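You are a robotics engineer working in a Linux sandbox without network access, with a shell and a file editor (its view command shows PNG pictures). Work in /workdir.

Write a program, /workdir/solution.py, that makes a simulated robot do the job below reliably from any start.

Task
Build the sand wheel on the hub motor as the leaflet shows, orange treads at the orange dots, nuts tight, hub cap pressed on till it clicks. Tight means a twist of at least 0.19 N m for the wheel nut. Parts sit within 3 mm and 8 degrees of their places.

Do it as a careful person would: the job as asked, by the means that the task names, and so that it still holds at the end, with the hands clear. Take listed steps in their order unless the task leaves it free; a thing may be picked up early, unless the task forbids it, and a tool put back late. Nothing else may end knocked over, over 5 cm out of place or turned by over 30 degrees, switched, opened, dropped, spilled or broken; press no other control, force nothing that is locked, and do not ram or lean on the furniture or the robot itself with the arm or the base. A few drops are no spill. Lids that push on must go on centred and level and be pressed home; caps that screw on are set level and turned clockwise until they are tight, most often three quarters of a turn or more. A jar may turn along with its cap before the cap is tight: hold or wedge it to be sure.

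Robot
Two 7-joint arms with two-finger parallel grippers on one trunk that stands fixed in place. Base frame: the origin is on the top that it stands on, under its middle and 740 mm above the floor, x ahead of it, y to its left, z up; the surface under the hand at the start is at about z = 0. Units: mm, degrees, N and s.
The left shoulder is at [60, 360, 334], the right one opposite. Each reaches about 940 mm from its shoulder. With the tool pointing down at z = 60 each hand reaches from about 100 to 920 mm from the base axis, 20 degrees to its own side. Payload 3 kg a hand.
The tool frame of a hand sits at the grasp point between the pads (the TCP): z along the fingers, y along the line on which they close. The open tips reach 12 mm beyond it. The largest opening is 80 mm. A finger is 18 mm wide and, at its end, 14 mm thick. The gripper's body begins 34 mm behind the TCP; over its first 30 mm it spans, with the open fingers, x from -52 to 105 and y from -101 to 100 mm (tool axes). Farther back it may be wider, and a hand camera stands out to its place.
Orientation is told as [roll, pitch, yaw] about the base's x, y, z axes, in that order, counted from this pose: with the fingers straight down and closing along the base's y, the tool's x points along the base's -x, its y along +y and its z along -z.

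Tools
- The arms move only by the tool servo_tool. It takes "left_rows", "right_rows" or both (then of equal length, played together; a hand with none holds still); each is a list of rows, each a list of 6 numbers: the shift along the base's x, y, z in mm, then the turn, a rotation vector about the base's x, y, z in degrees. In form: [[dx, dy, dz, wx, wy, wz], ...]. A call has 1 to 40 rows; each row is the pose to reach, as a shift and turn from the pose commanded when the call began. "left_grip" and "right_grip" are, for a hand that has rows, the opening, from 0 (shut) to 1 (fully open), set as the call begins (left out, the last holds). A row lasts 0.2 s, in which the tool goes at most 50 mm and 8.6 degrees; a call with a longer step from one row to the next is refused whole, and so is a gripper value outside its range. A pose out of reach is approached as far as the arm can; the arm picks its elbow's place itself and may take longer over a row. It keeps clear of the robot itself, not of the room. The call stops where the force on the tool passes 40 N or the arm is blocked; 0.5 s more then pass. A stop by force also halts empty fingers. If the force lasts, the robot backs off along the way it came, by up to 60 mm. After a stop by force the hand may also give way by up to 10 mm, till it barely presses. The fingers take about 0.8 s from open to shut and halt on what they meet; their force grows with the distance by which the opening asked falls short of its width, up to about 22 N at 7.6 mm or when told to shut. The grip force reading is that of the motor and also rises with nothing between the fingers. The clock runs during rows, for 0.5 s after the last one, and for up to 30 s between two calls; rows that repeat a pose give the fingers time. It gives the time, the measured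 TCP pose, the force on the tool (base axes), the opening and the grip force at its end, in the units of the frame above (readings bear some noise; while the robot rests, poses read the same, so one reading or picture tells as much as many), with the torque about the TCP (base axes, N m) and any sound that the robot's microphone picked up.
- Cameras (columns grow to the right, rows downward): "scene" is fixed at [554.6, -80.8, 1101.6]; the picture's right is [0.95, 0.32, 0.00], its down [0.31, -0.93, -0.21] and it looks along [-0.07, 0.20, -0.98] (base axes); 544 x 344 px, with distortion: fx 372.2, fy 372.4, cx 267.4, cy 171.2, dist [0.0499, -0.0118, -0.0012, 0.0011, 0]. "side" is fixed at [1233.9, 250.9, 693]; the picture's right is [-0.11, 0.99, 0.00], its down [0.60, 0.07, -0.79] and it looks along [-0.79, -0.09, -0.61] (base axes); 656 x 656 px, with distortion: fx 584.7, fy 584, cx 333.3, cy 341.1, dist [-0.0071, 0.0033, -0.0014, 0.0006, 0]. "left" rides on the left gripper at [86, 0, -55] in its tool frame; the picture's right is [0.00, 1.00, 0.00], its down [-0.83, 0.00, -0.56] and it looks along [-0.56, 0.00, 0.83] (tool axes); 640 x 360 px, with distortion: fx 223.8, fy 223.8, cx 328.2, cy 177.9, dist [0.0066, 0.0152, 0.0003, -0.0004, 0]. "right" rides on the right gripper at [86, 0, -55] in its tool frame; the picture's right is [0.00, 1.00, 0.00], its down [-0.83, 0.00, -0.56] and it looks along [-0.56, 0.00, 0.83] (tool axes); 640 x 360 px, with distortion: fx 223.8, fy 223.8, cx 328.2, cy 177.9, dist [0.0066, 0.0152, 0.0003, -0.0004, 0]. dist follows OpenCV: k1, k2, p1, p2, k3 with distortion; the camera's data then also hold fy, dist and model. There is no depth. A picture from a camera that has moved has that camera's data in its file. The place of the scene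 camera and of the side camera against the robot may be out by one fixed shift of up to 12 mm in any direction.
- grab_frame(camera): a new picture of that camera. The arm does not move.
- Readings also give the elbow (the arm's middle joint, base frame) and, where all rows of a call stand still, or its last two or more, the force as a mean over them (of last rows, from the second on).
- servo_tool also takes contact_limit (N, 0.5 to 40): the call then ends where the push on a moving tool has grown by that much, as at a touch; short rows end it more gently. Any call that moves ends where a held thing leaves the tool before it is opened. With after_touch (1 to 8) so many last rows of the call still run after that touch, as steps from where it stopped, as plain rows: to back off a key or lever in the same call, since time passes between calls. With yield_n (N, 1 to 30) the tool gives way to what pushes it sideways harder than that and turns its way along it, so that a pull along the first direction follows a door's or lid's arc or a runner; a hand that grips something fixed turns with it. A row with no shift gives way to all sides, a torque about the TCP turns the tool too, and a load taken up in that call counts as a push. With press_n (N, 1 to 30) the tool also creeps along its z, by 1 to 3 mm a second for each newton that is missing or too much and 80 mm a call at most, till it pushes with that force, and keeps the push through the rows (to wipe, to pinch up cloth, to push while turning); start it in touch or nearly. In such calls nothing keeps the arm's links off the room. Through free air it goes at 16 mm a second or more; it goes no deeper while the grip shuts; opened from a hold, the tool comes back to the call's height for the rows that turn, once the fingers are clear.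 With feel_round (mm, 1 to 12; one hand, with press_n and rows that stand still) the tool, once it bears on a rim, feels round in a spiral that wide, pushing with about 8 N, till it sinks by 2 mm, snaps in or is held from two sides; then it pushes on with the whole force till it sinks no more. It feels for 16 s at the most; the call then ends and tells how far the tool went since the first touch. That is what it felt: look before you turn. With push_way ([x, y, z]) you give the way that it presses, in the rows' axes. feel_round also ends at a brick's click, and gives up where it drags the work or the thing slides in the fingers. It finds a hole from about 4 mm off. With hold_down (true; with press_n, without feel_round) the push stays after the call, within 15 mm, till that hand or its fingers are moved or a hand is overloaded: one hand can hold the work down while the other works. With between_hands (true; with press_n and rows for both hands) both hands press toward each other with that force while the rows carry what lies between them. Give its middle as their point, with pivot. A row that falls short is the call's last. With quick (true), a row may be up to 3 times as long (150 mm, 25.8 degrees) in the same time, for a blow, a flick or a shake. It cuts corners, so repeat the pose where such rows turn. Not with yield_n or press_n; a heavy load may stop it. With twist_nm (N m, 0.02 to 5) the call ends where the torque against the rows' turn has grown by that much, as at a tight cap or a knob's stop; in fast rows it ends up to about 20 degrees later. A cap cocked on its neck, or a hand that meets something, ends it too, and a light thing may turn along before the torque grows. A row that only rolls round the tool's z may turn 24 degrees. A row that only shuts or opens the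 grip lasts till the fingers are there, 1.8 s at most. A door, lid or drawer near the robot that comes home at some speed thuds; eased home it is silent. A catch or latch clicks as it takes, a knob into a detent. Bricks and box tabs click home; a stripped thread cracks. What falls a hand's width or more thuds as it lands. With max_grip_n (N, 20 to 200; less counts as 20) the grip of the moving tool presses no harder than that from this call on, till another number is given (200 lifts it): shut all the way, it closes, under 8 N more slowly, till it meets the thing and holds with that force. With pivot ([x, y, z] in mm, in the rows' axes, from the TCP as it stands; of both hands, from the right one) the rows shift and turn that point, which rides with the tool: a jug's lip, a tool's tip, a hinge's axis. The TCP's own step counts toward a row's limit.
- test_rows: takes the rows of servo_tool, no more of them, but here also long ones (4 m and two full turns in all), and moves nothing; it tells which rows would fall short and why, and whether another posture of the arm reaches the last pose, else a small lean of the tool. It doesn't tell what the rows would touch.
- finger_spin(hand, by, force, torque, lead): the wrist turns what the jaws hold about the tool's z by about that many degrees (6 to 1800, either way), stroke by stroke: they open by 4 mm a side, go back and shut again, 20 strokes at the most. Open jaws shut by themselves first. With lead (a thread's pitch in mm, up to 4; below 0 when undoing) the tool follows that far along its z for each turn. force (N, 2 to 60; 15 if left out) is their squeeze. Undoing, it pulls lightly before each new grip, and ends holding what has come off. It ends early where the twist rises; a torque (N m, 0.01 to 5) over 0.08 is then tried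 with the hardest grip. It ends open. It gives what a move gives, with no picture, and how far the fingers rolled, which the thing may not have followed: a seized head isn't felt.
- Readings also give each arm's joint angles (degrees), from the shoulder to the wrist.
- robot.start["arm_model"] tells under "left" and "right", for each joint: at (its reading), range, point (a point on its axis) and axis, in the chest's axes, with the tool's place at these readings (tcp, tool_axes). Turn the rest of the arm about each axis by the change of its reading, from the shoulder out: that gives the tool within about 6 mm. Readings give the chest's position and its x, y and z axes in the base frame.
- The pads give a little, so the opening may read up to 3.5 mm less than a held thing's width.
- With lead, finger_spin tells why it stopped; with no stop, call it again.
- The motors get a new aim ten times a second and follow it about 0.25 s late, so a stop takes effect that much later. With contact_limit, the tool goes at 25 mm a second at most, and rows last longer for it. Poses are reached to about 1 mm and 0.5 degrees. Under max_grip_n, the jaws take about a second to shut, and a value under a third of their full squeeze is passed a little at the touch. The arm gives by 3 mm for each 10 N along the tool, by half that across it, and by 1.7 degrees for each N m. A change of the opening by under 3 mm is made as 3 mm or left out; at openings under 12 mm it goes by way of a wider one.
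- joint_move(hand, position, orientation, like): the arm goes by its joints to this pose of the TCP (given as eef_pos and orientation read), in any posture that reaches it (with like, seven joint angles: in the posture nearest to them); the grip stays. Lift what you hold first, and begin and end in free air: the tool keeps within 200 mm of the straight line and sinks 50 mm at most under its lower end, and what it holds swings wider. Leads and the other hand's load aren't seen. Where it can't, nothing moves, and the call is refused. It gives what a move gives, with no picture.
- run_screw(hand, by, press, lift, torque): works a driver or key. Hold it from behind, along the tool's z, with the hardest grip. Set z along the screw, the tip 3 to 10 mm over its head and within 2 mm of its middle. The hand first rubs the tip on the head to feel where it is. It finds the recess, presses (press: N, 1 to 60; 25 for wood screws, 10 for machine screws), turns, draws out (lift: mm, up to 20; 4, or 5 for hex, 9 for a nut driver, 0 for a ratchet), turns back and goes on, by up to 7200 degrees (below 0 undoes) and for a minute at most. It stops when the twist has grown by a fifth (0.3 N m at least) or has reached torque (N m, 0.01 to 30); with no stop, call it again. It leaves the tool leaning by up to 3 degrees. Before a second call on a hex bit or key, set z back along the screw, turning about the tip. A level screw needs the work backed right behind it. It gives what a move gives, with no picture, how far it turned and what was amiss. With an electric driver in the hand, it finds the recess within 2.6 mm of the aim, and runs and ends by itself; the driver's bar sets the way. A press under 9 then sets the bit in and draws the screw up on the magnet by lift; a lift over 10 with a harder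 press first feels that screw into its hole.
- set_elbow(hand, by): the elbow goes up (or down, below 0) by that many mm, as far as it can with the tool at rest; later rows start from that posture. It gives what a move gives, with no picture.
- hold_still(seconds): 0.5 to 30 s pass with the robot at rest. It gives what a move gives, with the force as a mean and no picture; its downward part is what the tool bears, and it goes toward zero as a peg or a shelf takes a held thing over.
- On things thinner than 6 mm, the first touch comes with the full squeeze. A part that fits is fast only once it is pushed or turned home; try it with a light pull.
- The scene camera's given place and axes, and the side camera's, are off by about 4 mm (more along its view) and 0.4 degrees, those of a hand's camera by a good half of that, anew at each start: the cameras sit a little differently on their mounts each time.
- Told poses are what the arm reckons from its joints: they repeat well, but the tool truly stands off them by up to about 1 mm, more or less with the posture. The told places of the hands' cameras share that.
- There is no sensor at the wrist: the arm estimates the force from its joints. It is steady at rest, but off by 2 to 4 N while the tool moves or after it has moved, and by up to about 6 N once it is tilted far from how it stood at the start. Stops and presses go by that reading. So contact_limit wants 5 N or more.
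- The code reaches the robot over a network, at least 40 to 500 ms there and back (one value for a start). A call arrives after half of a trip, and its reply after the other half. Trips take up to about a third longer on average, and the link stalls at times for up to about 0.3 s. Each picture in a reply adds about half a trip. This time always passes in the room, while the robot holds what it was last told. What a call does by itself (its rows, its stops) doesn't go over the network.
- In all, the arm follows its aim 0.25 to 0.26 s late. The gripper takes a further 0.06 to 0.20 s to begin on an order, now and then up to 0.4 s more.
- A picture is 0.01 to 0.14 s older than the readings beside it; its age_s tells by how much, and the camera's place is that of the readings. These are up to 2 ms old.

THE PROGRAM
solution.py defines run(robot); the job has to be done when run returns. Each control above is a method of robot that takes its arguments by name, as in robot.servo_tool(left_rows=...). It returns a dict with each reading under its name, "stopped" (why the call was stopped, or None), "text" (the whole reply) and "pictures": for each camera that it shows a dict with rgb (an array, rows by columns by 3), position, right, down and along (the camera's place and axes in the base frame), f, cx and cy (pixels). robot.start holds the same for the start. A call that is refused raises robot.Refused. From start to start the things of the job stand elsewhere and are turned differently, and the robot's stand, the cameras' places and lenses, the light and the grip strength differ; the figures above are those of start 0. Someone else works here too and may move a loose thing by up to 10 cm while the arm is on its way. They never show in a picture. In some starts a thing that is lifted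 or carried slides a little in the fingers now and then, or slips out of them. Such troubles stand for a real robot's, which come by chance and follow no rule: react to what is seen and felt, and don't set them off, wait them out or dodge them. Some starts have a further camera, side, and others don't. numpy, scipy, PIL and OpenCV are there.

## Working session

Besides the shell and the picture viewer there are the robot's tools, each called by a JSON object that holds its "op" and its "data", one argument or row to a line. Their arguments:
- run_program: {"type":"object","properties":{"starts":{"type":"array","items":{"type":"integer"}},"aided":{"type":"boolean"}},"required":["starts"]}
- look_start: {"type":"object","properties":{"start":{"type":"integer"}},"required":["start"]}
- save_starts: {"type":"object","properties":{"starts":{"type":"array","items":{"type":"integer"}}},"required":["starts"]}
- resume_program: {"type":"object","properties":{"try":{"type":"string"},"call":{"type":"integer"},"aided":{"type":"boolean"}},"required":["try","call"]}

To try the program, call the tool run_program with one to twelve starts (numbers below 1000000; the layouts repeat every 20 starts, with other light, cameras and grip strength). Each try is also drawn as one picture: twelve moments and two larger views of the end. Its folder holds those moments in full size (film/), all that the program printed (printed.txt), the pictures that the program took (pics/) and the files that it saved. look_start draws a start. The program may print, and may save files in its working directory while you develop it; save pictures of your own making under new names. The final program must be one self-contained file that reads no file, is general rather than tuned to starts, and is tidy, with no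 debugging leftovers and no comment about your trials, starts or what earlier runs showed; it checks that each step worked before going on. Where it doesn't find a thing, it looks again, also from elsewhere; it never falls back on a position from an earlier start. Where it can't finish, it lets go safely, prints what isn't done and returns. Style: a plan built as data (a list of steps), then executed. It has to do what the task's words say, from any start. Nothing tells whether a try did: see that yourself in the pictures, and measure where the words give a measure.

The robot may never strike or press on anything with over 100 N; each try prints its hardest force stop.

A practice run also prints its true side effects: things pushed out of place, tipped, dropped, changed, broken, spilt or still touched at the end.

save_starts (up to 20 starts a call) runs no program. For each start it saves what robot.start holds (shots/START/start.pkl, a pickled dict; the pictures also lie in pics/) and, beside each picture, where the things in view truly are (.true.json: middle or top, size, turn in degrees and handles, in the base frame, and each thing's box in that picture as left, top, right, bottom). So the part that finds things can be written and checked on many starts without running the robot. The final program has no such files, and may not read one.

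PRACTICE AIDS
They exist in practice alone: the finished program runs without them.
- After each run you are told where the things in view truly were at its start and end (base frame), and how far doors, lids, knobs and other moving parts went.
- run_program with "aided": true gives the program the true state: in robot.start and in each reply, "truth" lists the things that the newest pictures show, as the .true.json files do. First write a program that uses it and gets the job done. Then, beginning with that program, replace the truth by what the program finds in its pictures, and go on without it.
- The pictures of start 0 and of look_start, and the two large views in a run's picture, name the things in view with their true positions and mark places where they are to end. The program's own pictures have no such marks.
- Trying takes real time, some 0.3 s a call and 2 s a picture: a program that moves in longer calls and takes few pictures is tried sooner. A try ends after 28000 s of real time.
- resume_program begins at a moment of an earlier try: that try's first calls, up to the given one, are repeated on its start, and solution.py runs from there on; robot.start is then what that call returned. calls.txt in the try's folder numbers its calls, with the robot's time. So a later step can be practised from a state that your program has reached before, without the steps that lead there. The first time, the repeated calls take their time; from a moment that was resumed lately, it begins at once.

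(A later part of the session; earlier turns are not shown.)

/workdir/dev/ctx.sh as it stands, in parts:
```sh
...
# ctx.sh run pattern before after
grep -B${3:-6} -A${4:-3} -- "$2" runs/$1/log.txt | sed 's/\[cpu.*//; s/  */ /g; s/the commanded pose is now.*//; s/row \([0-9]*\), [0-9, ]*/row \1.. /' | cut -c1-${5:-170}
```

```bash
cd /workdir; f() { sed -n "$2p" runs/028_start$1/log.txt | sed 's/\[cpu.*//; s/  */ /g; s/the commanded pose is now.*//; s/row \([0-9]*\), [0-9, ]*/row \1.. /' | cut -c1-${3:-190}; }; echo ==71; f 71 218,284; echo ==63; f 63 181,218; echo ==79; f 79 296,305
```

```text
==71
 524 1111 set nut 3 on its stud 
 527 1120 see r wheel nut 0.59 n1 d[0.1 0.6 0.3 1.1 0.3 0.1] terr [0.7 0.7 0.2] tilt 179/180
 527 1120 grip r wheel nut at [229. 239. 12.] w15 lean 0 gap+14 cost 2.0 spot [ 0. 0. -17.] along [-0. -0. 1.]
 530 1126 got 14.3 off [-0.1 0.3 0.1] F[-0.4, -1.5, 0.8] j[ 52 43 22 108 -27 34 -10]
 533 1128 see rH wheel nut 0.58 n1 d[-0.2 0.3 -0.7 -0.3 0.5 0.1] terr [ 0.4 0.5 -0.9] tilt 179/180
 533 1128 HAND_OVER
 536 1132 STOP servo_tool stopped in row 3 (right hand): the held thing left the tool; 
 536 1132 HEARD thud
 537 1133 trouble: the wheel nut slipped out of the right hand at [381. 223. 215.] 
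 537 1133 set nut 3 on its stud 
 537 1133 SEARCH
 553 1155 stock 5 views [541, 544, 547, 550, 553] 30s missing {'wheel nut': 1}
 553 1155 SURVEY
 554 1155 test right right hand would fall short: row 12.. (row 12: the arm is stretched; short by 35.0 mm and 6.0 degrees; no clear posture reaches the last pose from here; it does with the
 555 1155 test right right hand would fall short: row 12.. (row 12: the arm is stretched; short by 35.0 mm and 6.0 degrees; no clear posture reaches the last pose from here; it does with the
 556 1155 test right right hand would fall short: row 14.. (row 14: the arm is stretched; short by 32.0 mm and 6.0 degrees; no clear posture reaches the last pose from here; it does with the
 557 1155 test right right hand would fall short: row 12.. (row 12: the arm is stretched; short by 44.0 mm and 8.0 degrees; no clear posture reaches the last pose from here; it does with the
 558 1155 test right right hand would fall short: row 12.. (row 12: the arm is stretched; short by 44.0 mm and 8.0 degrees; no clear posture reaches the last pose from here; it does with the
 559 1155 test right right hand would fall short: row 14.. (row 14: the arm is stretched; short by 32.0 mm and 6.0 degrees; no clear posture reaches the last pose from here; it does with the
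 560 1155 test right right hand would fall short: row 9.. (row 9: the arm is stretched; short by 10.0 mm and 1.0 degrees; no clear posture reaches the last pose from here; it does with the t
 561 1155 test right right hand would fall short: row 9.. (row 9: the arm is stretched; short by 10.0 mm and 1.0 degrees; no clear posture reaches the last pose from here; it does with the t
 562 1155 test right right hand would fall short: row 11.. (row 11: the arm is stretched; short by 8.0 mm and 1.0 degrees; no clear posture reaches the last pose from here; it does with the 
 563 1155 test right right hand would fall short: row 9.. (row 9: the arm is stretched; short by 19.0 mm and 2.0 degrees; no clear posture reaches the last pose from here; it does with the t
 564 1155 test right right hand would fall short: row 9.. (row 9: the arm is stretched; short by 19.0 mm and 2.0 degrees; no clear posture reaches the last pose from here; it does with the t
 565 1155 test right right hand would fall short: row 11.. (row 11: the arm is stretched; short by 8.0 mm and 1.0 degrees; no clear posture reaches the last pose from here; it does with the 
 595 1209 test left_ left hand would fall short: row 2.. (row 2: the arm is stretched; short by 17.0 mm and 1.0 degrees; no clear posture reaches the last pose from here; it does with the to
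 596 1209 test left_ left hand would fall short: row 2.. (row 2: the arm is stretched; short by 17.0 mm and 1.0 degrees; no clear posture reaches the last pose from here; it does with the to
 597 1209 test left_ left hand would fall short: row 4.. (row 4: the arm is stretched; short by 7.0 mm and 0.0 degrees; no clear posture reaches the last pose from here; it does with the too
 598 1209 test left_ left hand would fall short: row 2.. (row 2: the arm is stretched; short by 20.0 mm and 1.0 degrees; no clear posture reaches the last pose from here; it does with the to
 599 1209 test left_ left hand would fall short: row 2.. (row 2: the arm is stretched; short by 20.0 mm and 1.0 degrees; no clear posture reaches the last pose from here; it does with the to
 600 1209 test left_ left hand would fall short: row 4.. (row 4: the arm is stretched; short by 7.0 mm and 0.0 degrees; no clear posture reaches the last pose from here; it does with the too
 603 1213 stock 10 views [568, 571, 574, 577, 580, 585, 588, 591, 594, 603] 32s missing {'wheel nut': 1}
 603 1213 hub cap [127. 164. 14.] terr [ 0.7 -0.9 0.2] tilt 14/13
 603 1213 trouble: no loose wheel nut is to be seen 
 603 1213 set nut 3 on its stud 
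 603 1213 SURVEY
 606 1246 test right right hand would fall short: row 12.. (row 12: the arm is stretched; short by 11.0 mm and 1.0 degrees; no clear posture reaches the last pose from here; it does with the
 607 1246 test right right hand would fall short: row 13.. (row 13: the arm is stretched; short by 39.0 mm and 2.0 degrees; no clear posture reaches the last pose from here; it does with the
 608 1246 test right right hand would fall short: row 13.. (row 13: the arm is stretched; short by 39.0 mm and 2.0 degrees; no clear posture reaches the last pose from here; it does with the
 609 1246 test right right hand would fall short: row 13.. (row 13: the arm is stretched; short by 33.0 mm and 2.0 degrees; no clear posture reaches the last pose from here; it does with the
 610 1246 test right right hand would fall short: row 13.. (row 13: the arm is stretched; short by 33.0 mm and 2.0 degrees; no clear posture reaches the last pose from here; it does with the
 611 1246 test right right hand would fall short: row 12.. (row 12: the arm is stretched; short by 11.0 mm and 1.0 degrees; no clear posture reaches the last pose from here; it does with the
 612 1246 test right right hand would fall short: row 15.. (row 15: the arm is stretched; short by 8.0 mm and 1.0 degrees; no clear posture reaches the last pose from here; it does with the 
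 613 1246 test right right hand would fall short: row 15.. (row 15: the arm is stretched; short by 8.0 mm and 1.0 degrees; no clear posture reaches the last pose from here; it does with the 
 614 1246 test right right hand would fall short: row 14.. (row 14: the arm is stretched; short by 34.0 mm and 5.0 degrees; no clear posture reaches the last pose from here; it does with the
 615 1246 test right right hand would fall short: row 14.. (row 14: the arm is stretched; short by 15.0 mm and 2.0 degrees; no clear posture reaches the last pose from here; it does with the
 616 1246 test right right hand would fall short: row 14.. (row 14: the arm is stretched; short by 15.0 mm and 2.0 degrees; no clear posture reaches the last pose from here; it does with the
 617 1246 test right right hand would fall short: row 14.. (row 14: the arm is stretched; short by 34.0 mm and 5.0 degrees; no clear posture reaches the last pose from here; it does with the
 647 1272 test left_ left hand would fall short: row 2.. (row 2: the arm is stretched; short by 16.0 mm and 1.0 degrees; no clear posture reaches the last pose from here; it does with the to
 648 1272 test left_ left hand would fall short: row 2.. (row 2: the arm is stretched; short by 16.0 mm and 1.0 degrees; no clear posture reaches the last pose from here; it does with the to
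 649 1272 test left_ left hand would fall short: row 4.. (row 4: the arm is stretched; short by 7.0 mm and 0.0 degrees; no clear posture reaches the last pose from here; it does with the too
 650 1272 test left_ left hand would fall short: row 2.. (row 2: the arm is stretched; short by 20.0 mm and 1.0 degrees; no clear posture reaches the last pose from here; it does with the to
 651 1272 test left_ left hand would fall short: row 2.. (row 2: the arm is stretched; short by 20.0 mm and 1.0 degrees; no clear posture reaches the last pose from here; it does with the to
 652 1272 test left_ left hand would fall short: row 4.. (row 4: the arm is stretched; short by 7.0 mm and 0.0 degrees; no clear posture reaches the last pose from here; it does with the too
 655 1276 stock 10 views [620, 623, 626, 629, 632, 637, 640, 643, 646, 655] 7s missing {}
 655 1276 hub cap [126. 164. 14.] terr [ 0.3 -0.7 -0.1] tilt 13/13
 655 1276 wheel nut [445. -45. 35.] terr [-92.6 -33.2 -98.3] tilt 97/0
 660 1298 see r hub cap 0.51 n1 d[ 0.4 0.7 1.2 0.1 0.1 -0. ] terr [ 0.7 -0. 1.1] tilt 13/13
 660 1298 grip r hub cap at [127. 165. 15.] w32 lean 13 gap+14 cost 3.6 spot [ 0. 0. 11.] along [ 0. 0. -1.]
 663 1304 got 31.9 off [-0.3 -0.2 -0. ] F[-1.4, -2.4, 0.6] j[ 50 37 33 124 -62 38 -9]
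 666 1306 see rH hub cap 0.53 n1 d[ 0.3 -0.1 -0.8 -0.5 -0.6 -0.2] terr [-0. -0.5 0. ] tilt 14/14
 666 1306 SET_DOWN
 667 1306 test right right hand would fall short: row 2.. (row 2: the arm would meet the other arm; short by 25.0 mm and 5.0 degrees; another posture of the arm reaches the last pose)
 668 1306 test right right hand would fall short: row 3.. (row 3: the arm would meet the other arm; short by 24.0 mm and 0.0 degrees; another posture of the arm reaches the last p
 669 1306 test right right hand would fall short: row 3.. (row 3: the arm would meet the other arm; short by 34.0 mm and 0.0 degrees; another posture of th
 670 1306 test right right hand would fall short: row 3.. (row 3: the arm would meet the other arm; short by 20.0 mm and 9.0 degrees; another posture of the arm reaches th
 671 1306 test right right hand would fall short: row 3.. (row 3: the arm would meet the other arm; short by 24.0 mm and 0.0 degrees; another posture of the ar
==63
 432 711 set nut 1 on its stud 
 437 726 see r wheel nut 0.57 n1 d[-0.2 -1.2 1.1 1.3 0.7 -0.1] terr [-0.3 -0.8 1. ] tilt 1/0
 437 726 grip r wheel nut at [302. 180. 24.] w25 lean 0 gap+14 cost 1.7 spot [ 0. 0. 14.] along [ 0. 0. -1.]
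 440 732 got 24.2 off [-0.2 -0.1 -0.3] F[0.4, -1.0, 1.8] j[ 53 36 12 116 -14 29 -17]
 443 736 see rH wheel nut 0.52 n1 d[-0.4 0.1 -0.8 -0.1 0.5 -0.1] terr [-0.4 -0.4 0.5] tilt 1/0
 445 738 STOP servo_tool stopped in row 6 (right hand): the held thing left the tool; 
 446 739 trouble: the wheel nut slipped out of the right hand at [372. 133. 134.] 
 446 739 set nut 1 on its stud 
 446 739 SEARCH
 461 762 stock 5 views [449, 452, 455, 458, 461] 30s missing {'wheel nut': 1}
 461 762 wheel nut [277. 129. 23.] terr [-0.4 0.6 -0.5] tilt 3/0
 464 795 see r wheel nut 0.48 n1 d[ 0. -1.1 0.9 1.3 -2. -0.1] terr [-0.4 -0.5 0.4] tilt 1/0
 464 795 grip r wheel nut at [277. 127. 23.] w25 lean 0 gap+14 cost 0.9 spot [ 0. 0. 14.] along [ 0. 0. -1.]
 467 802 got 24.6 off [-0.4 0.2 0.1] F[0.2, -1.0, 2.5] j[ 52 30 12 128 -15 23 -15]
 469 805 STOP servo_tool stopped in row 4 (right hand): the held thing left the tool; 
 470 806 trouble: the wheel nut slipped out of the right hand at [277. 127. 74.] 
 470 806 set nut 1 on its stud 
 470 806 SEARCH
 485 828 stock 5 views [473, 476, 479, 482, 485] 41s missing {'wheel nut': 2}
 485 828 hub cap [138. 248. 11.] terr [-0.4 1.2 -0.5] tilt 178/180
 485 828 wheel nut [218. 252. 12.] terr [ 0.1 0.5 -0.2] tilt 1/0
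 488 860 see r wheel nut 0.56 n1 d[-0.1 -0.6 0.3 -0.1 -0.2 -0.1] terr [ 0. -0.1 0.1] tilt 1/0
 488 860 grip r wheel nut at [218. 252. 12.] w25 lean 0 gap+14 cost 1.0 spot [ 0. 0. 14.] along [ 0. 0. -1.]
 491 867 got 24.4 off [-0.3 -0. 0.1] F[0.0, 0.3, 1.6] j[ 52 45 24 105 -29 36 -62]
 494 870 see rH wheel nut 0.57 n1 d[-0.3 0.2 -0.1 -0.1 -0.1 -0.1] terr [-0.3 -0. -0.2] tilt 0/0
 495 870 test right right hand would fall short: row 1 (row 1: the arm would meet the other arm; short by 27.0 mm and 0.0 degrees; another posture of the arm reaches the last pose)
 496 870 test right right hand would fall short: row 1.. (row 1: the arm would meet the other arm; short by 19.0 mm and 0.0 degrees; another posture of the arm reaches the last pose)
 497 870 test right right hand would fall short: row 1.. (row 1: the arm would meet the other arm; short by 23.0 mm and 0.0 degrees; another posture of the arm reaches the last pose)
 498 870 test right right hand would fall short: row 1 (row 1: the arm would meet the other arm; short by 27.0 mm and 0.0 degrees; another posture of the arm reaches the last pose)
 499 870 test right right hand would fall short: row 1.. (row 1: the arm would meet the other arm; short by 19.0 mm and 0.0 degrees; another posture of the arm reaches the last pose)
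 500 870 test right right hand would fall short: row 1.. (row 1: the arm would meet the other arm; short by 23.0 mm and 0.0 degrees; another posture of the arm reaches the last pose)
 501 870 test right right hand would fall short: row 1 (row 1: the arm would meet the other arm; short by 27.0 mm and 0.0 degrees; another posture of the arm reaches the last pose)
 502 870 test right right hand would fall short: row 1.. (row 1: the arm would meet the other arm; short by 19.0 mm and 0.0 degrees; another posture of the arm reaches the last pose)
 503 870 test right right hand would fall short: row 1.. (row 1: the arm would meet the other arm; short by 23.0 mm and 0.0 degrees; another posture of the arm reaches the last pose)
 503 870 trouble: the right hand finds no way to seat the wheel nut 
 503 870 set nut 1 on its stud 
 503 870 SET_DOWN
 504 870 test right right hand would fall short: row 1 (row 1: the arm would meet the other arm; short by 27.0 mm and 0.0 degrees; another posture of the arm reaches the last pose)
==79
 712 1406 test right right hand would fall short: row 14.. (row 14: the arm would meet the other arm; short by 14.0 mm and 3.0 degrees; no clear posture reaches the last pose from here;
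 713 1406 test right right hand would fall short: row 16.. (row 16: the arm would meet the other arm; short by 21.0 mm and 5.0 degrees; no clear posture reaches the 
 714 1406 test right right hand would fall short: row 15.. (row 15: the arm would meet the robot's body; short by 26.0 mm and 0.0 degrees; no clear posture reaches the last pose from here; i
 715 1406 test right right hand would fall short: row 15.. (row 15: the arm would meet the robot's body; short by 26.0 mm and 0.0 degrees; no clear posture reaches the last pose from here; i
 716 1406 test right right hand would fall short: row 15.. (row 15: the arm would meet the other arm; short by 33.0 mm and 0.0 degrees; no clear posture reaches the last pose fr
 719 1415 test left_ left hand would fall short: row 19.. (row 19: the arm would meet the robot's body; short by 11.0 mm and 0.0 degrees; no clear posture reaches the last pose from here; it
 720 1415 test left_ left hand would fall short: row 19.. (row 19: the arm would meet the robot's body; short by 11.0 mm and 0.0 degrees; no clear posture reaches the last pose from here; it
 721 1415 test left_ left hand would fall short: row 21.. (row 21: the arm would meet the robot's body; short by 11.0 mm and 0.0 degrees; no clear posture reaches the last pose from here; it
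 721 1415 trouble: no hand can take the hub cap at [ 82. 234. 13.] 
 721 1415 set nut 3 on its stud 
```

```bash
cd /workdir; cat dev/t7.py; echo; cat dev/scan4.py; ls runs | grep -E "^02[4-7]"; ls runs/026*; cat src/a_geom.py | sed -n 1,107p
```

```text
import pickle,time
def run(robot):
    job=Job(robot); out=[]
    cap=[t for t in robot.start['truth'] if t['name']=='hub cap']; 
    k=int(robot.start['pictures']['scene']['rgb'].sum())%1
    for h in job.hands: job.park(h)
    for p0,back in(((80,235),0),((80,235),6),((60,235),6),((110,243),3)):
      for h in job.hands:
        for pitch in(-40,-35,-30,-25,-20,-15,20,25,30,35,40,45,50,55):
          for toward in range(50,171,10):
            p=np.array([*p0,21.])-polar(back+2,toward)
            T=over(p,toward+(180 if pitch>0 else 0),pitch)
            j,m=h.arm.solve(T)
            if m[0]<-1 or clearance(gripper(40),T,[(TABLE,np.eye(4))])[0]<0: continue
            so=T@shift(z=-STAND_OFF); up=shift(40,-20,80)@so
            rows=h.sweep(h.aim,up)+line(up,so)+line(so,T)
            some=np.unique(np.linspace(0,len(rows)-1,40).round().astype(int))
            try: text=robot.test_rows(**h.rows([rows[i] for i in some]))['text']
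            except robot.Refused as e: text='REF '+str(e)
            out.append(dict(side=h.side,tool=T,text=text,rows=len(some),j=j[0],m=m[0],p=(*p0,back),pitch=pitch,toward=toward,c=clearance(gripper(40),T,[(FEET,np.eye(4))],60.)[0]))
    pickle.dump(dict(out=out,start={k:v for k,v in robot.start.items() if k not in('pictures','truth')}),open('scan.pkl','wb'))

__name__='x'
exec(open('/workdir/dev/scan2.py').read())
for p in dict.fromkeys(o['p'] for o in O):
    for side in('left','right'):
        S=[o for o in O if o['p']==p and o['side']==side]; print(p,side,len(S))
        for pitch in dict.fromkeys(o['pitch'] for o in S):
            row={o['toward']:o for o in S if o['pitch']==pitch}
            def c(o):
                if o is None: return '    '
                if o['ok']: return f"*{o['c']:+.0f}".rjust(4)
                if o['lastok']: return '  ok'
                s=float(re.search(r'short by ([\d.]+)',o['text']).group(1)); return (('B' if 'body' in o['why'] else 'A' if 'other' in o['why'] else 'J')+(f'{s:.0f}' if len(o['bad'])==1 else '')).rjust(4)
            print(f'  {pitch:4d}',''.join(c(row.get(t))+' ' for t in range(50,171,10)))
024_start3
025_start14
025_start17
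025_start3
025_start7
026_start17
027_start56
calls.txt
film
film.png
pics
printed.txt
scan.pkl
solution.py
"""Builds the sand wheel on the hub motor.

The hand cameras find each part by fitting its edges. A planner picks grasps and ways that touch
nothing else; a part that lies the wrong way up is passed from one hand to the other. PLAN, near
the end, lists the steps.
"""

import functools
import itertools
from dataclasses import dataclass

import cv2
import numpy as np
from scipy import ndimage
from scipy.linalg import block_diag
from scipy.spatial import ConvexHull, cKDTree
from scipy.spatial.transform import Rotation

# ---------------------------------------------------------------- poses
# A pose is a 4 x 4 matrix. Lengths are in mm, angles in degrees.

UP = np.array([0.0, 0.0, 1.0])
FINGERS_DOWN = np.diag([-1.0, 1.0, -1.0, 1.0])


def unit(v):
    v = np.asarray(v, float)
    return v / (np.linalg.norm(v, axis=-1, keepdims=True) + 1e-12)


def shift(x=0.0, y=0.0, z=0.0):
    pose = np.eye(4)
    pose[:3, 3] = x, y, z
    return pose


def turn(x=0.0, y=0.0, z=0.0):
    """The pose that turns by this rotation vector."""
    pose = np.eye(4)
    pose[:3, :3] = Rotation.from_rotvec([x, y, z], degrees=True).as_matrix()
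    return pose


def frame(origin, z, y):
    """The pose at origin with this z axis, and its y axis as near to y as can be."""
    z = unit(z)
    x = unit(np.cross(y, z))
    pose = shift(*origin)
    pose[:3, :3] = np.column_stack([x, np.cross(z, x), z])
    return pose


def inv(pose):
    out = np.eye(4)
    out[:3, :3] = pose[:3, :3].T
    out[:3, 3] = -pose[:3, :3].T @ pose[:3, 3]
    return out


def apply(pose, points):
    return np.asarray(points, float) @ pose[:3, :3].T + pose[:3, 3]


def between(a, b):
    """Shift and rotation vector from pose a to pose b, in the base's axes."""
    spin = Rotation.from_matrix(b[:3, :3] @ a[:3, :3].T).as_rotvec(degrees=True)
    return np.r_[b[:3, 3] - a[:3, 3], spin]


def stepped(pose, step):
    """The pose after a shift and turn in the base's axes; undoes between()."""
    out = turn(*step[3:]) @ pose
    out[:3, 3] = pose[:3, 3] + step[:3]
    return out


def apart(a, b):
    """Distance and angle between two poses."""
    step = between(a, b)
    return np.linalg.norm(step[:3]), np.linalg.norm(step[3:])


def angle(a, b):
    return np.degrees(np.arccos(np.clip(unit(a) @ unit(b), -1, 1)))


def lean(poses):
    """How far the fingers point from straight down."""
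    return np.degrees(np.arccos(np.clip(-poses[..., 2, 2], -1, 1)))


def over(place, yaw, pitch=0.0, back=0.0):
    """The tool pointing at a place from so far back; its camera looks toward yaw."""
    return shift(*place) @ turn(z=yaw) @ turn(y=pitch) @ FINGERS_DOWN @ shift(z=-back)


def heading(v):
    return np.degrees(np.arctan2(v[1], v[0]))


def wrap(degrees, period=360.0):
    return (degrees + period / 2) % period - period / 2


def polar(radius, degrees, z=0.0):
    a = np.radians(degrees)
    return np.stack(np.broadcast_arrays(radius * np.cos(a), radius * np.sin(a), z), -1).astype(float)
```

```bash
cd /workdir; sed -n 1,262p src/b_shapes.py
```

```text
# ---------------------------------------------------------------- shapes

def solid(corners):
    """A convex solid as 14 planes (outward normal and offset)."""
    planes = np.unique(ConvexHull(corners).equations.round(4), axis=0)
    return planes[np.arange(14) % len(planes)]


def box(x0, x1, y0, y1, z0, z1):
    return np.array(list(itertools.product((x0, x1), (y0, y1), (z0, z1))), float)


def drum(radius, z0, z1, x=0.0, y=0.0):
    return np.vstack([polar(radius, np.arange(0, 360, 30), z) for z in (z0, z1)]) + [x, y, 0]


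def moved(pose, solids):
    return solids @ inv(pose)


def outside(solids, points):
    """How far each point lies outside the nearest of the solids."""
    if not len(solids):
        return np.full(np.shape(points)[:-1], np.inf)
    reach = points @ solids[..., :3].reshape(-1, 3).T + solids[..., 3].ravel()
    return reach.reshape(*reach.shape[:-1], *solids.shape[:2]).max(-1).min(-1)


def hidden(solids, points, eye, pared=0.4):
    """Which points the solids, pared down a little, hide from the eye."""
    if not len(solids) or not len(points):
        return np.zeros(len(points), bool)
    normals = solids[..., :3].reshape(-1, 3).T
    height = points @ normals + solids[..., 3].ravel() + pared
    rise = (eye - points) @ normals
    crossing = -height / np.where(np.abs(rise) < 1e-9, 1e-9, rise)
    form = (len(points), *solids.shape[:2])
    enter = np.where(rise < 0, crossing, 0.0).reshape(form).max(2)
    leave = np.where(rise >= 0, crossing, 1.0).reshape(form).min(2)
    return (leave > np.maximum(enter, 0)).any(1)


def edges_of(rings, pitch=2.5):
    """Points on the edges of a skin over stacked rings: place, direction, both faces' normals."""
    rings = np.asarray(rings, float)
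    ahead = np.roll(rings, -1, 1)
    sides = unit(np.cross(ahead[1:] - rings[:-1], rings[1:] - ahead[:-1]))
    caps = [unit(np.cross(r, np.roll(r, -1, 0)).sum(0)) + 0 * r for r in (rings[0], rings[-1])]
    faces = np.concatenate([-caps[0][None], sides, caps[1][None]])
    rows = []
    for starts, ends, one, other in ((rings, ahead, faces[:-1], faces[1:]),
                                     (rings[:-1], rings[1:], sides, np.roll(sides, 1, 1))):
        for a, b, n, m in zip(*(x.reshape(-1, 3) for x in (starts, ends, one, other))):
            count = max(1, round(np.linalg.norm(b - a) / pitch))
            rows += [[a + (b - a) * (i + 0.5) / count, unit(b - a), n, m] for i in range(count)]
    return np.array(rows)


def lathe(profile, x=0.0, y=0.0, sides=36):
    """Edges of a turned body; the profile (radius, z) runs up its outside, then inward."""
    around = np.arange(sides) * 360 / sides
    return edges_of([polar(r, around, z) + [x, y, 0] for r, z in profile])


def outline(corners, pitch=2.5):
    """Edges of a mark or a hole in a level face."""
    corners = np.asarray(corners, float)
    rows = []
    for a, b in zip(corners, np.roll(corners, -1, 0)):
        count = max(1, round(np.linalg.norm(b - a) / pitch))
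        rows += [[a + (b - a) * (i + 0.5) / count, unit(b - a), UP, 0 * UP] for i in range(count)]
    return np.array(rows)


def circle(radius, centre):
    sides = int(np.clip(radius * 2.5, 14, 120))
    radius /= np.cos(np.pi / sides)
    return outline(polar(radius, np.arange(sides) * 360 / sides) + centre, 99)


def spaced(points, pitch):
    """One of the points from each cube of this size."""
    return points[np.unique(np.round(points / pitch), axis=0, return_index=True)[1]]


def wires(block, pitch):
    """Points along the edges of a convex block."""
    pairs = {pair for face in ConvexHull(block).simplices for pair in itertools.combinations(sorted(face), 2)}
    return np.vstack([np.linspace(block[i], block[j], int(np.linalg.norm(block[i] - block[j]) / pitch) + 2)
                      for i, j in pairs])


class Body:
    """A thing as convex blocks, with dots on its edges: enough to tell how near two things come."""

    def __init__(self, blocks, dots):
        self.blocks, self.solids, self.dots = blocks, np.array([solid(block) for block in blocks]), dots
        self.low, self.high = np.vstack(blocks).min(0), np.vstack(blocks).max(0)
        self.middle, self.reach = (self.low + self.high) / 2, np.linalg.norm(self.high - self.low) / 2

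    def gaps(self, poses, dots, enough):
        """How near these dots come, in each of their poses in this body's frame."""
        places = dots @ poses[:, :3, :3].transpose(0, 2, 1) + poses[:, None, :3, 3]
        near = ((places > self.low - enough) & (places < self.high + enough)).all(2)
        gaps = np.full(near.shape, enough)
        gaps[near] = outside(self.solids, places[near])
        return gaps.min(1)


def blocks_body(*blocks, pitch=12.0):
    return Body(blocks, spaced(np.vstack([wires(block, pitch) for block in blocks]), pitch))


def clearance(body, poses, things, enough=10.0):
    """For each of a body's poses, how near it comes to the things (each a body and its pose)."""
    poses = np.reshape(poses, (-1, 4, 4))
    gaps = np.full(len(poses), enough)
    for other, place in things:
        there = inv(place) @ poses
        back = np.linalg.inv(there)
        near = (outside(body.solids, back[:, :3, :3] @ other.middle + back[:, :3, 3]) < other.reach + enough)
        near &= outside(other.solids, there[:, :3, :3] @ body.middle + there[:, :3, 3]) < body.reach + enough
        near = np.flatnonzero(near)
        for k in (near[i:i + 24] for i in range(0, len(near), 24)):
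            gaps[k] = np.min([gaps[k], other.gaps(there[k], body.dots, enough),
                              body.gaps(back[k], other.dots, enough)], 0)
    return gaps


class Shape(Body):
    """A part as its edges, which the cameras see, and as convex blocks, which fill it.

    rests are its own directions that may point up as it lies about, each with a cost for setting it
    down so; twins are the turns after which it looks much the same."""

    def __init__(self, edges, blocks, rests=((UP, 0),), twins=(), round_part=False, skin=None):
        self.points, self.tangents, self.one, self.other = np.concatenate(edges).transpose(1, 0, 2)
        self.sharp = np.sum(self.one * self.other, 1) < 0.85
        super().__init__(blocks, spaced(self.points, 5))
        self.rests, self.twins, self.round_part = rests, twins, round_part
        self.radius = np.linalg.norm(np.vstack(blocks), axis=1).max()
        self.corners = spaced(self.points[self.sharp], self.radius / 4)
        self.pitch = self.radius / 14
        span = np.arange(-14, 14.5) * self.pitch
        cells = np.stack(np.meshgrid(span, span, span), -1).reshape(-1, 3)
        depth = outside(self.solids, cells)
        self.filling = cells[depth < 0]
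        self.skin = spaced(cells[(depth < -0.8) & (depth > -2.4)], 4) if skin is None else skin

    def resting(self, up):
        """Its pose on the floor z = 0, with this direction of its own pointing up."""
        pose = inv(frame(np.zeros(3), up, [0.3, 0.5, 0.81]))
        return shift(z=-(self.points @ unit(up)).min()) @ pose

    def density(self, spread):
        """How full the space round its middle is, under a bell of this width."""
        bell = np.exp(-0.5 * np.sum((self.filling / spread) ** 2, 1))
        return bell.sum() * (self.pitch / spread / np.sqrt(2 * np.pi)) ** 3

    def differs(self, one, other):
        """By how many mm two poses differ, at the shape's ends."""
        ends = self.radius * (np.array([UP, -UP]) if self.round_part else np.vstack([np.eye(3), -np.eye(3)]))
        return np.linalg.norm(apply(one, ends) - apply(other, ends), axis=1).max()

    def nearest(self, pose, other):
        """The pose, for a round part turned about its axis to agree with the other one."""
        return frame(pose[:3, 3], pose[:3, 2], other[:3, 1] + 1e-3 * other[:3, 0]) if self.round_part else pose

    def seen(self, eye):
        """Which edge points show to an eye in the part's frame."""
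        sight = unit(eye - self.points)
        one, other = np.sum(self.one * sight, 1), np.sum(self.other * sight, 1)
        shown = np.where(self.sharp, np.maximum(one, other) > 0.03, one * other < 0)
        shown[shown] = ~hidden(self.solids, self.points[shown], eye)
        return shown


# The kit's parts, each with z up as it sits in the wheel. A rim's origin is on its top face and
# its x axis runs through a stud hole; a tread's x axis points out of the wheel.

SLOT_RADIUS, STUD_RADIUS = 71.0, 44.0
TREAD_HALF, TAB_LENGTH = 24.8, 7.7
STUD_LENGTH = 74.5
STUDS = (0, 120, 240)


def tread_shape():
    arc = np.linspace(-19, 19, 7)
    ring = np.vstack([polar(80, arc), polar(64, arc[::-1])]) - [SLOT_RADIUS, 0, 0]
    body = [ring + [0, 0, z] for z in (-TREAD_HALF, TREAD_HALF)]
    tab = [np.array([[-3, -13, z], [3, -13, z], [3, 13, z], [-3, 13, z]])
           for z in (-TREAD_HALF - TAB_LENGTH, -TREAD_HALF)]
    vee = np.array([[15.2, 0], [-9.3, 23.8], [-15.3, 23.8], [9.5, 0], [-15.3, -23.8], [-9.3, -23.8]])
    foot = np.c_[np.sqrt(80 ** 2 - vee[:, 0] ** 2) - SLOT_RADIUS, vee]
    crest = np.c_[17.8 - 0.006 * vee[:, 0] ** 2, vee]
    blocks = [np.vstack([b[[i, i + 2, 11 - i, 13 - i]] for b in body]) for i in (0, 2, 4)]
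    blocks += [np.vstack([crest[k], np.c_[[5] * 4, vee[k]]]) for k in ([0, 1, 2, 3], [3, 4, 5, 0])]
    rests = [(UP, 0), (polar(1, 0), 2), (-UP, 5), (polar(1, 180), 4), (polar(1, 71), 9), (polar(1, -71), 9)]
    twins = [shift(x) @ turn(y=over) @ turn(x=a) for over, x in ((0, 0), (180, 0), (180, 5), (180, 10))
             for a in range(0, 360, 90)]
    return Shape([edges_of(body), edges_of(tab), edges_of([foot, crest])], blocks + [np.vstack(tab)],
                 rests, twins[1:])


def rim_shape(plate, boss, bore, height, slots):
    edges = [lathe([(82, -plate), (82, 0)], sides=120),
             lathe([(boss, 0), (boss, height), (bore, height), (bore, height - 0.01)])]
    for a in STUDS:
        edges += [circle(3.4, polar(STUD_RADIUS, a)), circle(12, polar(43, a + 60))]
        edges += [circle(4, polar(57.7, a))] if slots else []
    slot = np.array([[-3.4, -13.4, 0], [3.4, -13.4, 0], [3.4, 13.4, 0], [-3.4, 13.4, 0]])
    edges += [outline(apply(turn(z=40 * i), slot + [SLOT_RADIUS, 0, 0])) for i in range(slots)]
    return Shape(edges, [drum(boss, 0, height), drum(82, -plate, -0.5)], twins=[turn(z=a) for a in range(8, 120, 8)],
                 skin=polar(63, np.arange(0, 360, 4), -1.5))


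def motor_shape():
    """Its origin is on the flange that the slotted rim comes to lie on."""
    studs = polar(STUD_RADIUS, np.array(STUDS))[:, :2]
    side = outline([[64.4, -52, -35.2], [64.4, 52, -35.2]])[:42]
    edges = [circle(54.5, np.zeros(3)), circle(10.6, 6.7 * UP)]
    edges += [side @ turn(z=a)[:3, :3] for a in range(0, 360, 90)]
    edges += [lathe([(2.9, 0), (2.9, STUD_LENGTH - 3), (1.5, STUD_LENGTH)], *xy, sides=16) for xy in studs]
    return Shape(edges, [drum(55, -44, -0.5), box(-65, 65, -65, 65, -46, -35.7)]
                 + [drum(3, 0, STUD_LENGTH, *xy) for xy in studs])


def turned_shape(profile, blocks):
    twins = [turn(x=180)] + [turn(z=a) @ turn(x=90) for a in range(0, 360, 60)]
    rests = [(UP, 0), (-UP, 4), (polar(1, 0), 12)]
    return Shape([lathe(profile, sides=30)], [drum(*block) for block in blocks], rests, twins, True)


TREAD, MOTOR = tread_shape(), motor_shape()
SLOTTED_RIM, OUTER_RIM = rim_shape(8, 19.75, 12.5, 20, 9), rim_shape(10, 16, 11.5, 13, 0)
NUT = turned_shape([(3.2, -11.49), (3.2, -11.5), (7.4, -11.5), (7.4, -0.6), (12.6, -0.6),
                    (12.6, 11.2), (3.2, 11.2), (3.2, 11.19)], [(7.4, -11.5, -0.6), (12.6, -0.6, 11.2)])
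CAP = turned_shape([(10.4, -11.9), (10.4, -5.9), (16.35, -5.9), (16.35, 6.7), (14, 10.3), (7, 11.6)],
                   [(10.4, -11.9, -5.9), (16.35, -5.9, 6.7), (14, 6.7, 10.3)])


# The hand, in the tool's frame. All but the fingers is drawn a little larger than it is.

def finger_blocks(gap):
    finger = np.vstack([box(-9, 9, 0, 14, 11, 12), box(-10.5, 10.5, 0, 26, -34, -24)])
    return [(finger + [0, gap / 2, 0]) * [1, side, 1] for side in (1, -1)]


FINGER_DOTS = spaced(wires(finger_blocks(0)[0], 3), 4)
HOUSING = [np.vstack([box(-22, 22, -103, 103, -33, -32), box(-33, 33, -103, 103, -100, -54)]),
           box(-54, -22, -19, 19, -86, -48), box(20, 107, -18, 18, -82, -40),
           drum(60, -265, -100), drum(87, -135, -105)]
HOUSING_DOTS = np.vstack([spaced(wires(block, 6), pitch) for block, pitch in zip(HOUSING, (18, 18, 14, 60, 45))])


@functools.lru_cache(maxsize=None)
def gripper(gap):
    """The hand's body at this opening, in whole mm; its first two solids are the fingers."""
    fingers = [(FINGER_DOTS + [0, gap / 2, 0]) * [1, side, 1] for side in (1, -1)]
    return Body(finger_blocks(gap) + HOUSING, np.vstack(fingers + [HOUSING_DOTS]))
```

```bash
cd /workdir; cat dev/scan2.py | head -30; python3 dev/scan4.py 026_start17 2>&1 | head -75
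```

```text
import sys,re,pickle,glob,collections
exec(open('/workdir/dev/lib.py').read())
np.set_printoptions(precision=1,suppress=True,linewidth=200)
O=[]
for f in glob.glob('/workdir/runs/'+(sys.argv[1] if len(sys.argv)>1 else '025')+'_*/scan.pkl'):
    D=pickle.load(open(f,'rb')); K={s:Kinematics(D['start'],s) for s in('left','right')}
    for o in D['out']:
        o['K']=K[o['side']]; m=re.search(r'short: row ([\d, ]+) \(row (\d+): ([^;]*); short by ([\d.]+)',o['text'])
        o['ok']='every row' in o['text']; o['why']=m.group(3) if m else ('ok' if o['ok'] else o['text'][:40])
        o['bad']=[int(x) for x in m.group(1).split(',')] if m else []; o['lastok']=o['ok'] or (bool(m) and o['rows'] not in o['bad'])
        O.append(o)
if __name__=='__main__':
    print(D['start']['chest position'],K['left'].points, K['left'].low,K['left'].high)
    for side in('left','right'):
        S=[o for o in O if o['side']==side]; print(side,len(S),collections.Counter(o['why'] for o in S),sum(o['lastok'] for o in S))
        for lo,hi in((-12,-6),(-6,0),(0,5),(5,10),(10,20),(20,30),(30,45),(45,99)):
            s=[o for o in S if lo<=o['c']<hi]; print('  c',lo,hi,dict(collections.Counter(o['why'][-12:] for o in s)))
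        for lo,hi in((-1,1),(1,3),(3,5),(5,8),(8,15),(15,199)):
            s=[o for o in S if lo<=o['m']<hi and o['c']>15]; print('  m',lo,hi,dict(collections.Counter(o['why'][-12:] for o in s)))
```

```bash
cd /workdir; python3 dev/scan4.py 026 2>&1 | head -62; cat dev/fake.py | head -60
```

```text
(80, 235, 0) left 50
    40    B    B    B  B30  B28  B26  B30    B    B    J    J           
    45    B    B    B  B15  B13  B11  B14  B16  B16  B26    B    B    B 
    50    B    B    B *-17  *+7 *+12 *+11  *+9   B3  B24    B    B    B 
    55    B    B    B   ok  *-8 *+19 *+19 *+17 *+14  B23    B    B    B 
(80, 235, 0) right 143
   -30                *+14 *+21 *+25 *+23   B3   B7    B    B    B    A 
   -25    B    B  B19  B15   B9   B8  B13  B18  B21    B    B    B    B 
   -20    B    B    B    B       B25    B    B    B    B    B    B    B 
   -15    B    B    B    B    B    B    B    B    B    B    B    B    B 
    20    A    B    B    B         B    B    B    B    B    B    B    B 
    25    B    B    B    B    B    B    B    B    B    B    B    B    B 
    30    B    B    B    B    B    B    B    B    B    B    B    B    A 
    35    B    B    B    B    B    B    B    B    A    B    B    B    B 
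    40    B    B    B            B26  B29    B    B  B30    B    B    B 
    45    B    B    B            B11  B14  B16  B16  B25    B    B    B 
    50    B    B    B           *+12 *+11  *+9   B3  B23    B    B    B 
    55    B    B    B           *+19 *+19 *+17 *+14   B9    B    B    B 
(80, 235, 6) left 51
    40    B  B22  B22  B21  B18  B17  B19  B22  B22  B21    J    B      
    45    B    B    B   B7   B5   B3   B6   B7   B8   B7    B    B    B 
    50    B    B    B *-20  *+4 *+18 *+17 *+15 *+14 *+14  B30    B    B 
    55    B    B    B    B *-10 *+19 *+21 *+20 *+17 *+19  B28    B    B 
(80, 235, 6) right 145
   -30                *+18 *+26 *+30 *+29 *+25 *+21   B3    B    B    B 
   -25    B    B   B5 *+15 *+20 *+21 *+21   B3   B7  B24    B    B    B 
   -20    B    B  B22  B17   B9   B8  B14  B19  B24  B27    B    B    B 
   -15    B    B    B    B    B  B30    B    B    B    B    B    B    B 
    20    A    B    B    B    B    B    B    B    B    B    B    B    B 
    25    B    B    B    B    B    B    B    B    B    B    B    B    B 
    30    B    B    B    B    B    B    B    B    B    B    B    B    A 
    35    B    B    B    B    B    B    B    B    B    B    B    B    B 
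    40    B    B  B22            B17  B19  B22  B22  B21    B    B    B 
    45    B    B    B            *+9   B6   B7   B8   B7    B    B    B 
    50    B    B    B           *+18 *+17 *+15 *+14 *+14  B29    B    B 
    55    B    B    B           *+19 *+21 *+20 *+17 *+19  B28    B    B 
(60, 235, 6) left 50
    40    B    B    B  B19  B18  B21  B23  B24  B22    J    B           
    45    B    B    B    B   B5   B7   B8   B9   B8    B    B    B    B 
    50    B    B    B    B *-11 *+13 *+12 *+10 *+11  B30    B    B    B 
    55    B    B    B    B *-23  *+0 *+18 *+17 *+15  B29    B    B    B 
(60, 235, 6) right 147
   -30                  ok *+26 *+28 *+25 *+20   B5    B    B    A    A 
   -25    B  B26   B3 *+14 *+20 *+19   B6   B9  B25    B    B    B    B 
   -20    B    B  B19  B13   B9  B16  B23  B27  B30    B    B    B    B 
   -15    B    B    B    B    B    B    B    B    B    B    B    B    B 
    20    A    B    B    B    B    B    B    B    B    B    B    B    B 
    25    A    B    B    B    B    B    B    B    B    B    B    B    B 
    30    B    B    B    B    B    B    B    B    B    B    B    B    A 
    35    B    B    B    B    B    B    B    B    A    B    B    B    A 
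    40    B    B    B            B21  B23  B24    A    B    B    B    B 
    45    B    B    B             B7   B8   B9   B8    B    B    B    B 
    50    B    B    B    B      *+13 *+12 *+10 *+11  B30    B    B    B 
    55    B    B    B    B       *+0 *+18 *+17 *+15  B28    B    B    B 
(110, 243, 3) left 51
    40         J  B26  B28  B26  B25  B22  B24  B25  B28  B26    B    J 
    45    B    B  B11  B13  B11  B10   B8   B9  B11  B13  B11  B29    B 
    50    B    B   ok  *+6 *+12 *+14 *+16 *+13 *+11 *+11 *+13  B28    B 
    55    B    B    B  *-9 *+16 *+20 *+21 *+20 *+18 *+15 *+18  B25    B 
(110, 243, 3) right 147
   -30    B    B  B26  *+9 *+22 *+27 *+28 *+27 *+24 *+20 *+17    B    B 
   -25    B    B  B30  B14  B10   B6 *+20   B3   B9  B13  B15    B    B 
import os,sys; os.environ['OPENBLAS_NUM_THREADS']='1'
exec(open('/workdir/dev/lib.py').read())
import pickle,time
np.set_printoptions(precision=1,suppress=True,linewidth=170)
KINDS={k.name:k for k in (HUB,)+RIMS+SMALL_PARTS}
class Fake:
    class Refused(Exception): pass
    def __init__(s,n):
        s.start=pickle.load(open(f'/workdir/shots/{n%20}/start.pkl','rb')); s.t=0; s.n=0; s.tests=0; s.pose={}; s.gap={}; s.job=None
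        for side in('left','right'):
            h=Hand(s,side,None); s.pose[side]=h.pose; s.gap[side]=80.
    def reply(s,**k):
        r=dict(stopped=None,text='',**k); s.n+=1
        for h in s.job.hands:
            P=s.pose[h.side]; r[h.side+'_eef_pos']=P[:3,3].copy(); r[h.side+'_orientation']=Rotation.from_matrix(P[:3,:3]@FINGERS_DOWN[:3,:3]).as_euler('xyz',degrees=True)
            r[h.side+'_finger_gap']=s.gap[h.side]; r[h.side+'_joint angles']=h.arm.solve(P)[0][0]; r[h.side+'_elbow']=[0,0,900]
        return r
    def servo_tool(s,**a):
        for side in('left','right'):
            rows=a.get(side+'_rows')
            if rows is None: continue
            d=np.diff(np.vstack([np.zeros(6),rows]),axis=0); assert len(rows)<=40 and np.linalg.norm(d[:,:3],axis=1).max()<=50
            P=[s.pose[side]]+[stepped(s.pose[side],np.array(r)) for r in rows]; assert max(apart(p,q)[1] for p,q in zip(P,P[1:]))<=8.6
            s.pose[side]=P[-1]; s.t+=0.2*len(rows)+0.8
            if side+'_grip' in a: s.gap[side]=80*a[side+'_grip'] or s.width
        return s.reply(**({'heard':'snap'} if 'press_n' in a else {}))
    def test_rows(s,**a):
        s.tests+=1; (k,rows),=a.items(); side=k[:-5]; h=s.job.hands[side=='right']
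        m=h.arm.solve([stepped(s.pose[side],np.array(r)) for r in rows])[1]
        return dict(text='every row is in reach' if m.min()>-3 else 'short')
    def grab_frame(s,**a): return s.reply()
    def finger_spin(s,**a): s.job.spin(); return {**s.reply(),'stopped':'twist'}
    def hold_still(s,**a): return s.reply(**{h+'_moment':[0,0,0.3*(s.gap[h]<30)] for h in s.gap})
    def joint_move(s,hand,**a): s.pose[hand]=s.job.hands[hand=='right'].home; return s.reply()
class V: pass
def identify(kind,guesses,*a,**k): return guesses[0],0.6
def fit(shape,pose,*a,**k): return pose,0.6
def go(n,verbose):
    R=Fake(n); job=Job(R); R.job=job; R.width=0; t0=time.time(); notes=[]
    job.look=lambda hand:V()
    job.bench.parts=[Part(KINDS[k],p,'fixed' if k=='hub motor' else None) for k,p in pickle.load(open(f'/workdir/dev/lay{n}.pkl','rb'))]
    job.bench.board=job.bench.parts[0].pose@shift(z=-57)@turn(z=-90); job.bench.take_stock=lambda *a:None
    g=job.grip
    def grip(take): R.width=take.width; notes.append(f'{take.hand.side[0]}:w{take.width:.0f},l{lean(take.tool):.0f},g{take.gap-take.width:.0f},c{take.cost:.0f}'); g(take); R.width=0
    job.grip=grip
    sd=job.set_down
    def set_down(h): notes.append('ASIDE'); p=h.load; sd(h); notes.append(f'{p.place.round()} t{angle(p.pose[:3,2],UP):.0f}')
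    job.set_down=set_down
    def spin():
        for p in job.bench.of(WHEEL_NUT):
            if p.step: p.pose[2,3]=job.seat_of(p.step)[2,3]
    job.spin=spin
    out=[]
    for h in job.hands:
        k=len(job.look_round(job.bench.parts[0].place,4,[h],155,(-10,22)))
        if k<4: out.append(f'calib {h.side} {k}')
    for step in PLAN[2:]:
        t1=time.time(); notes.clear(); f0=len(job.planner.failed)
        for k in range(3):
            try: job.tidy_up(); step.action(job,step); break
```

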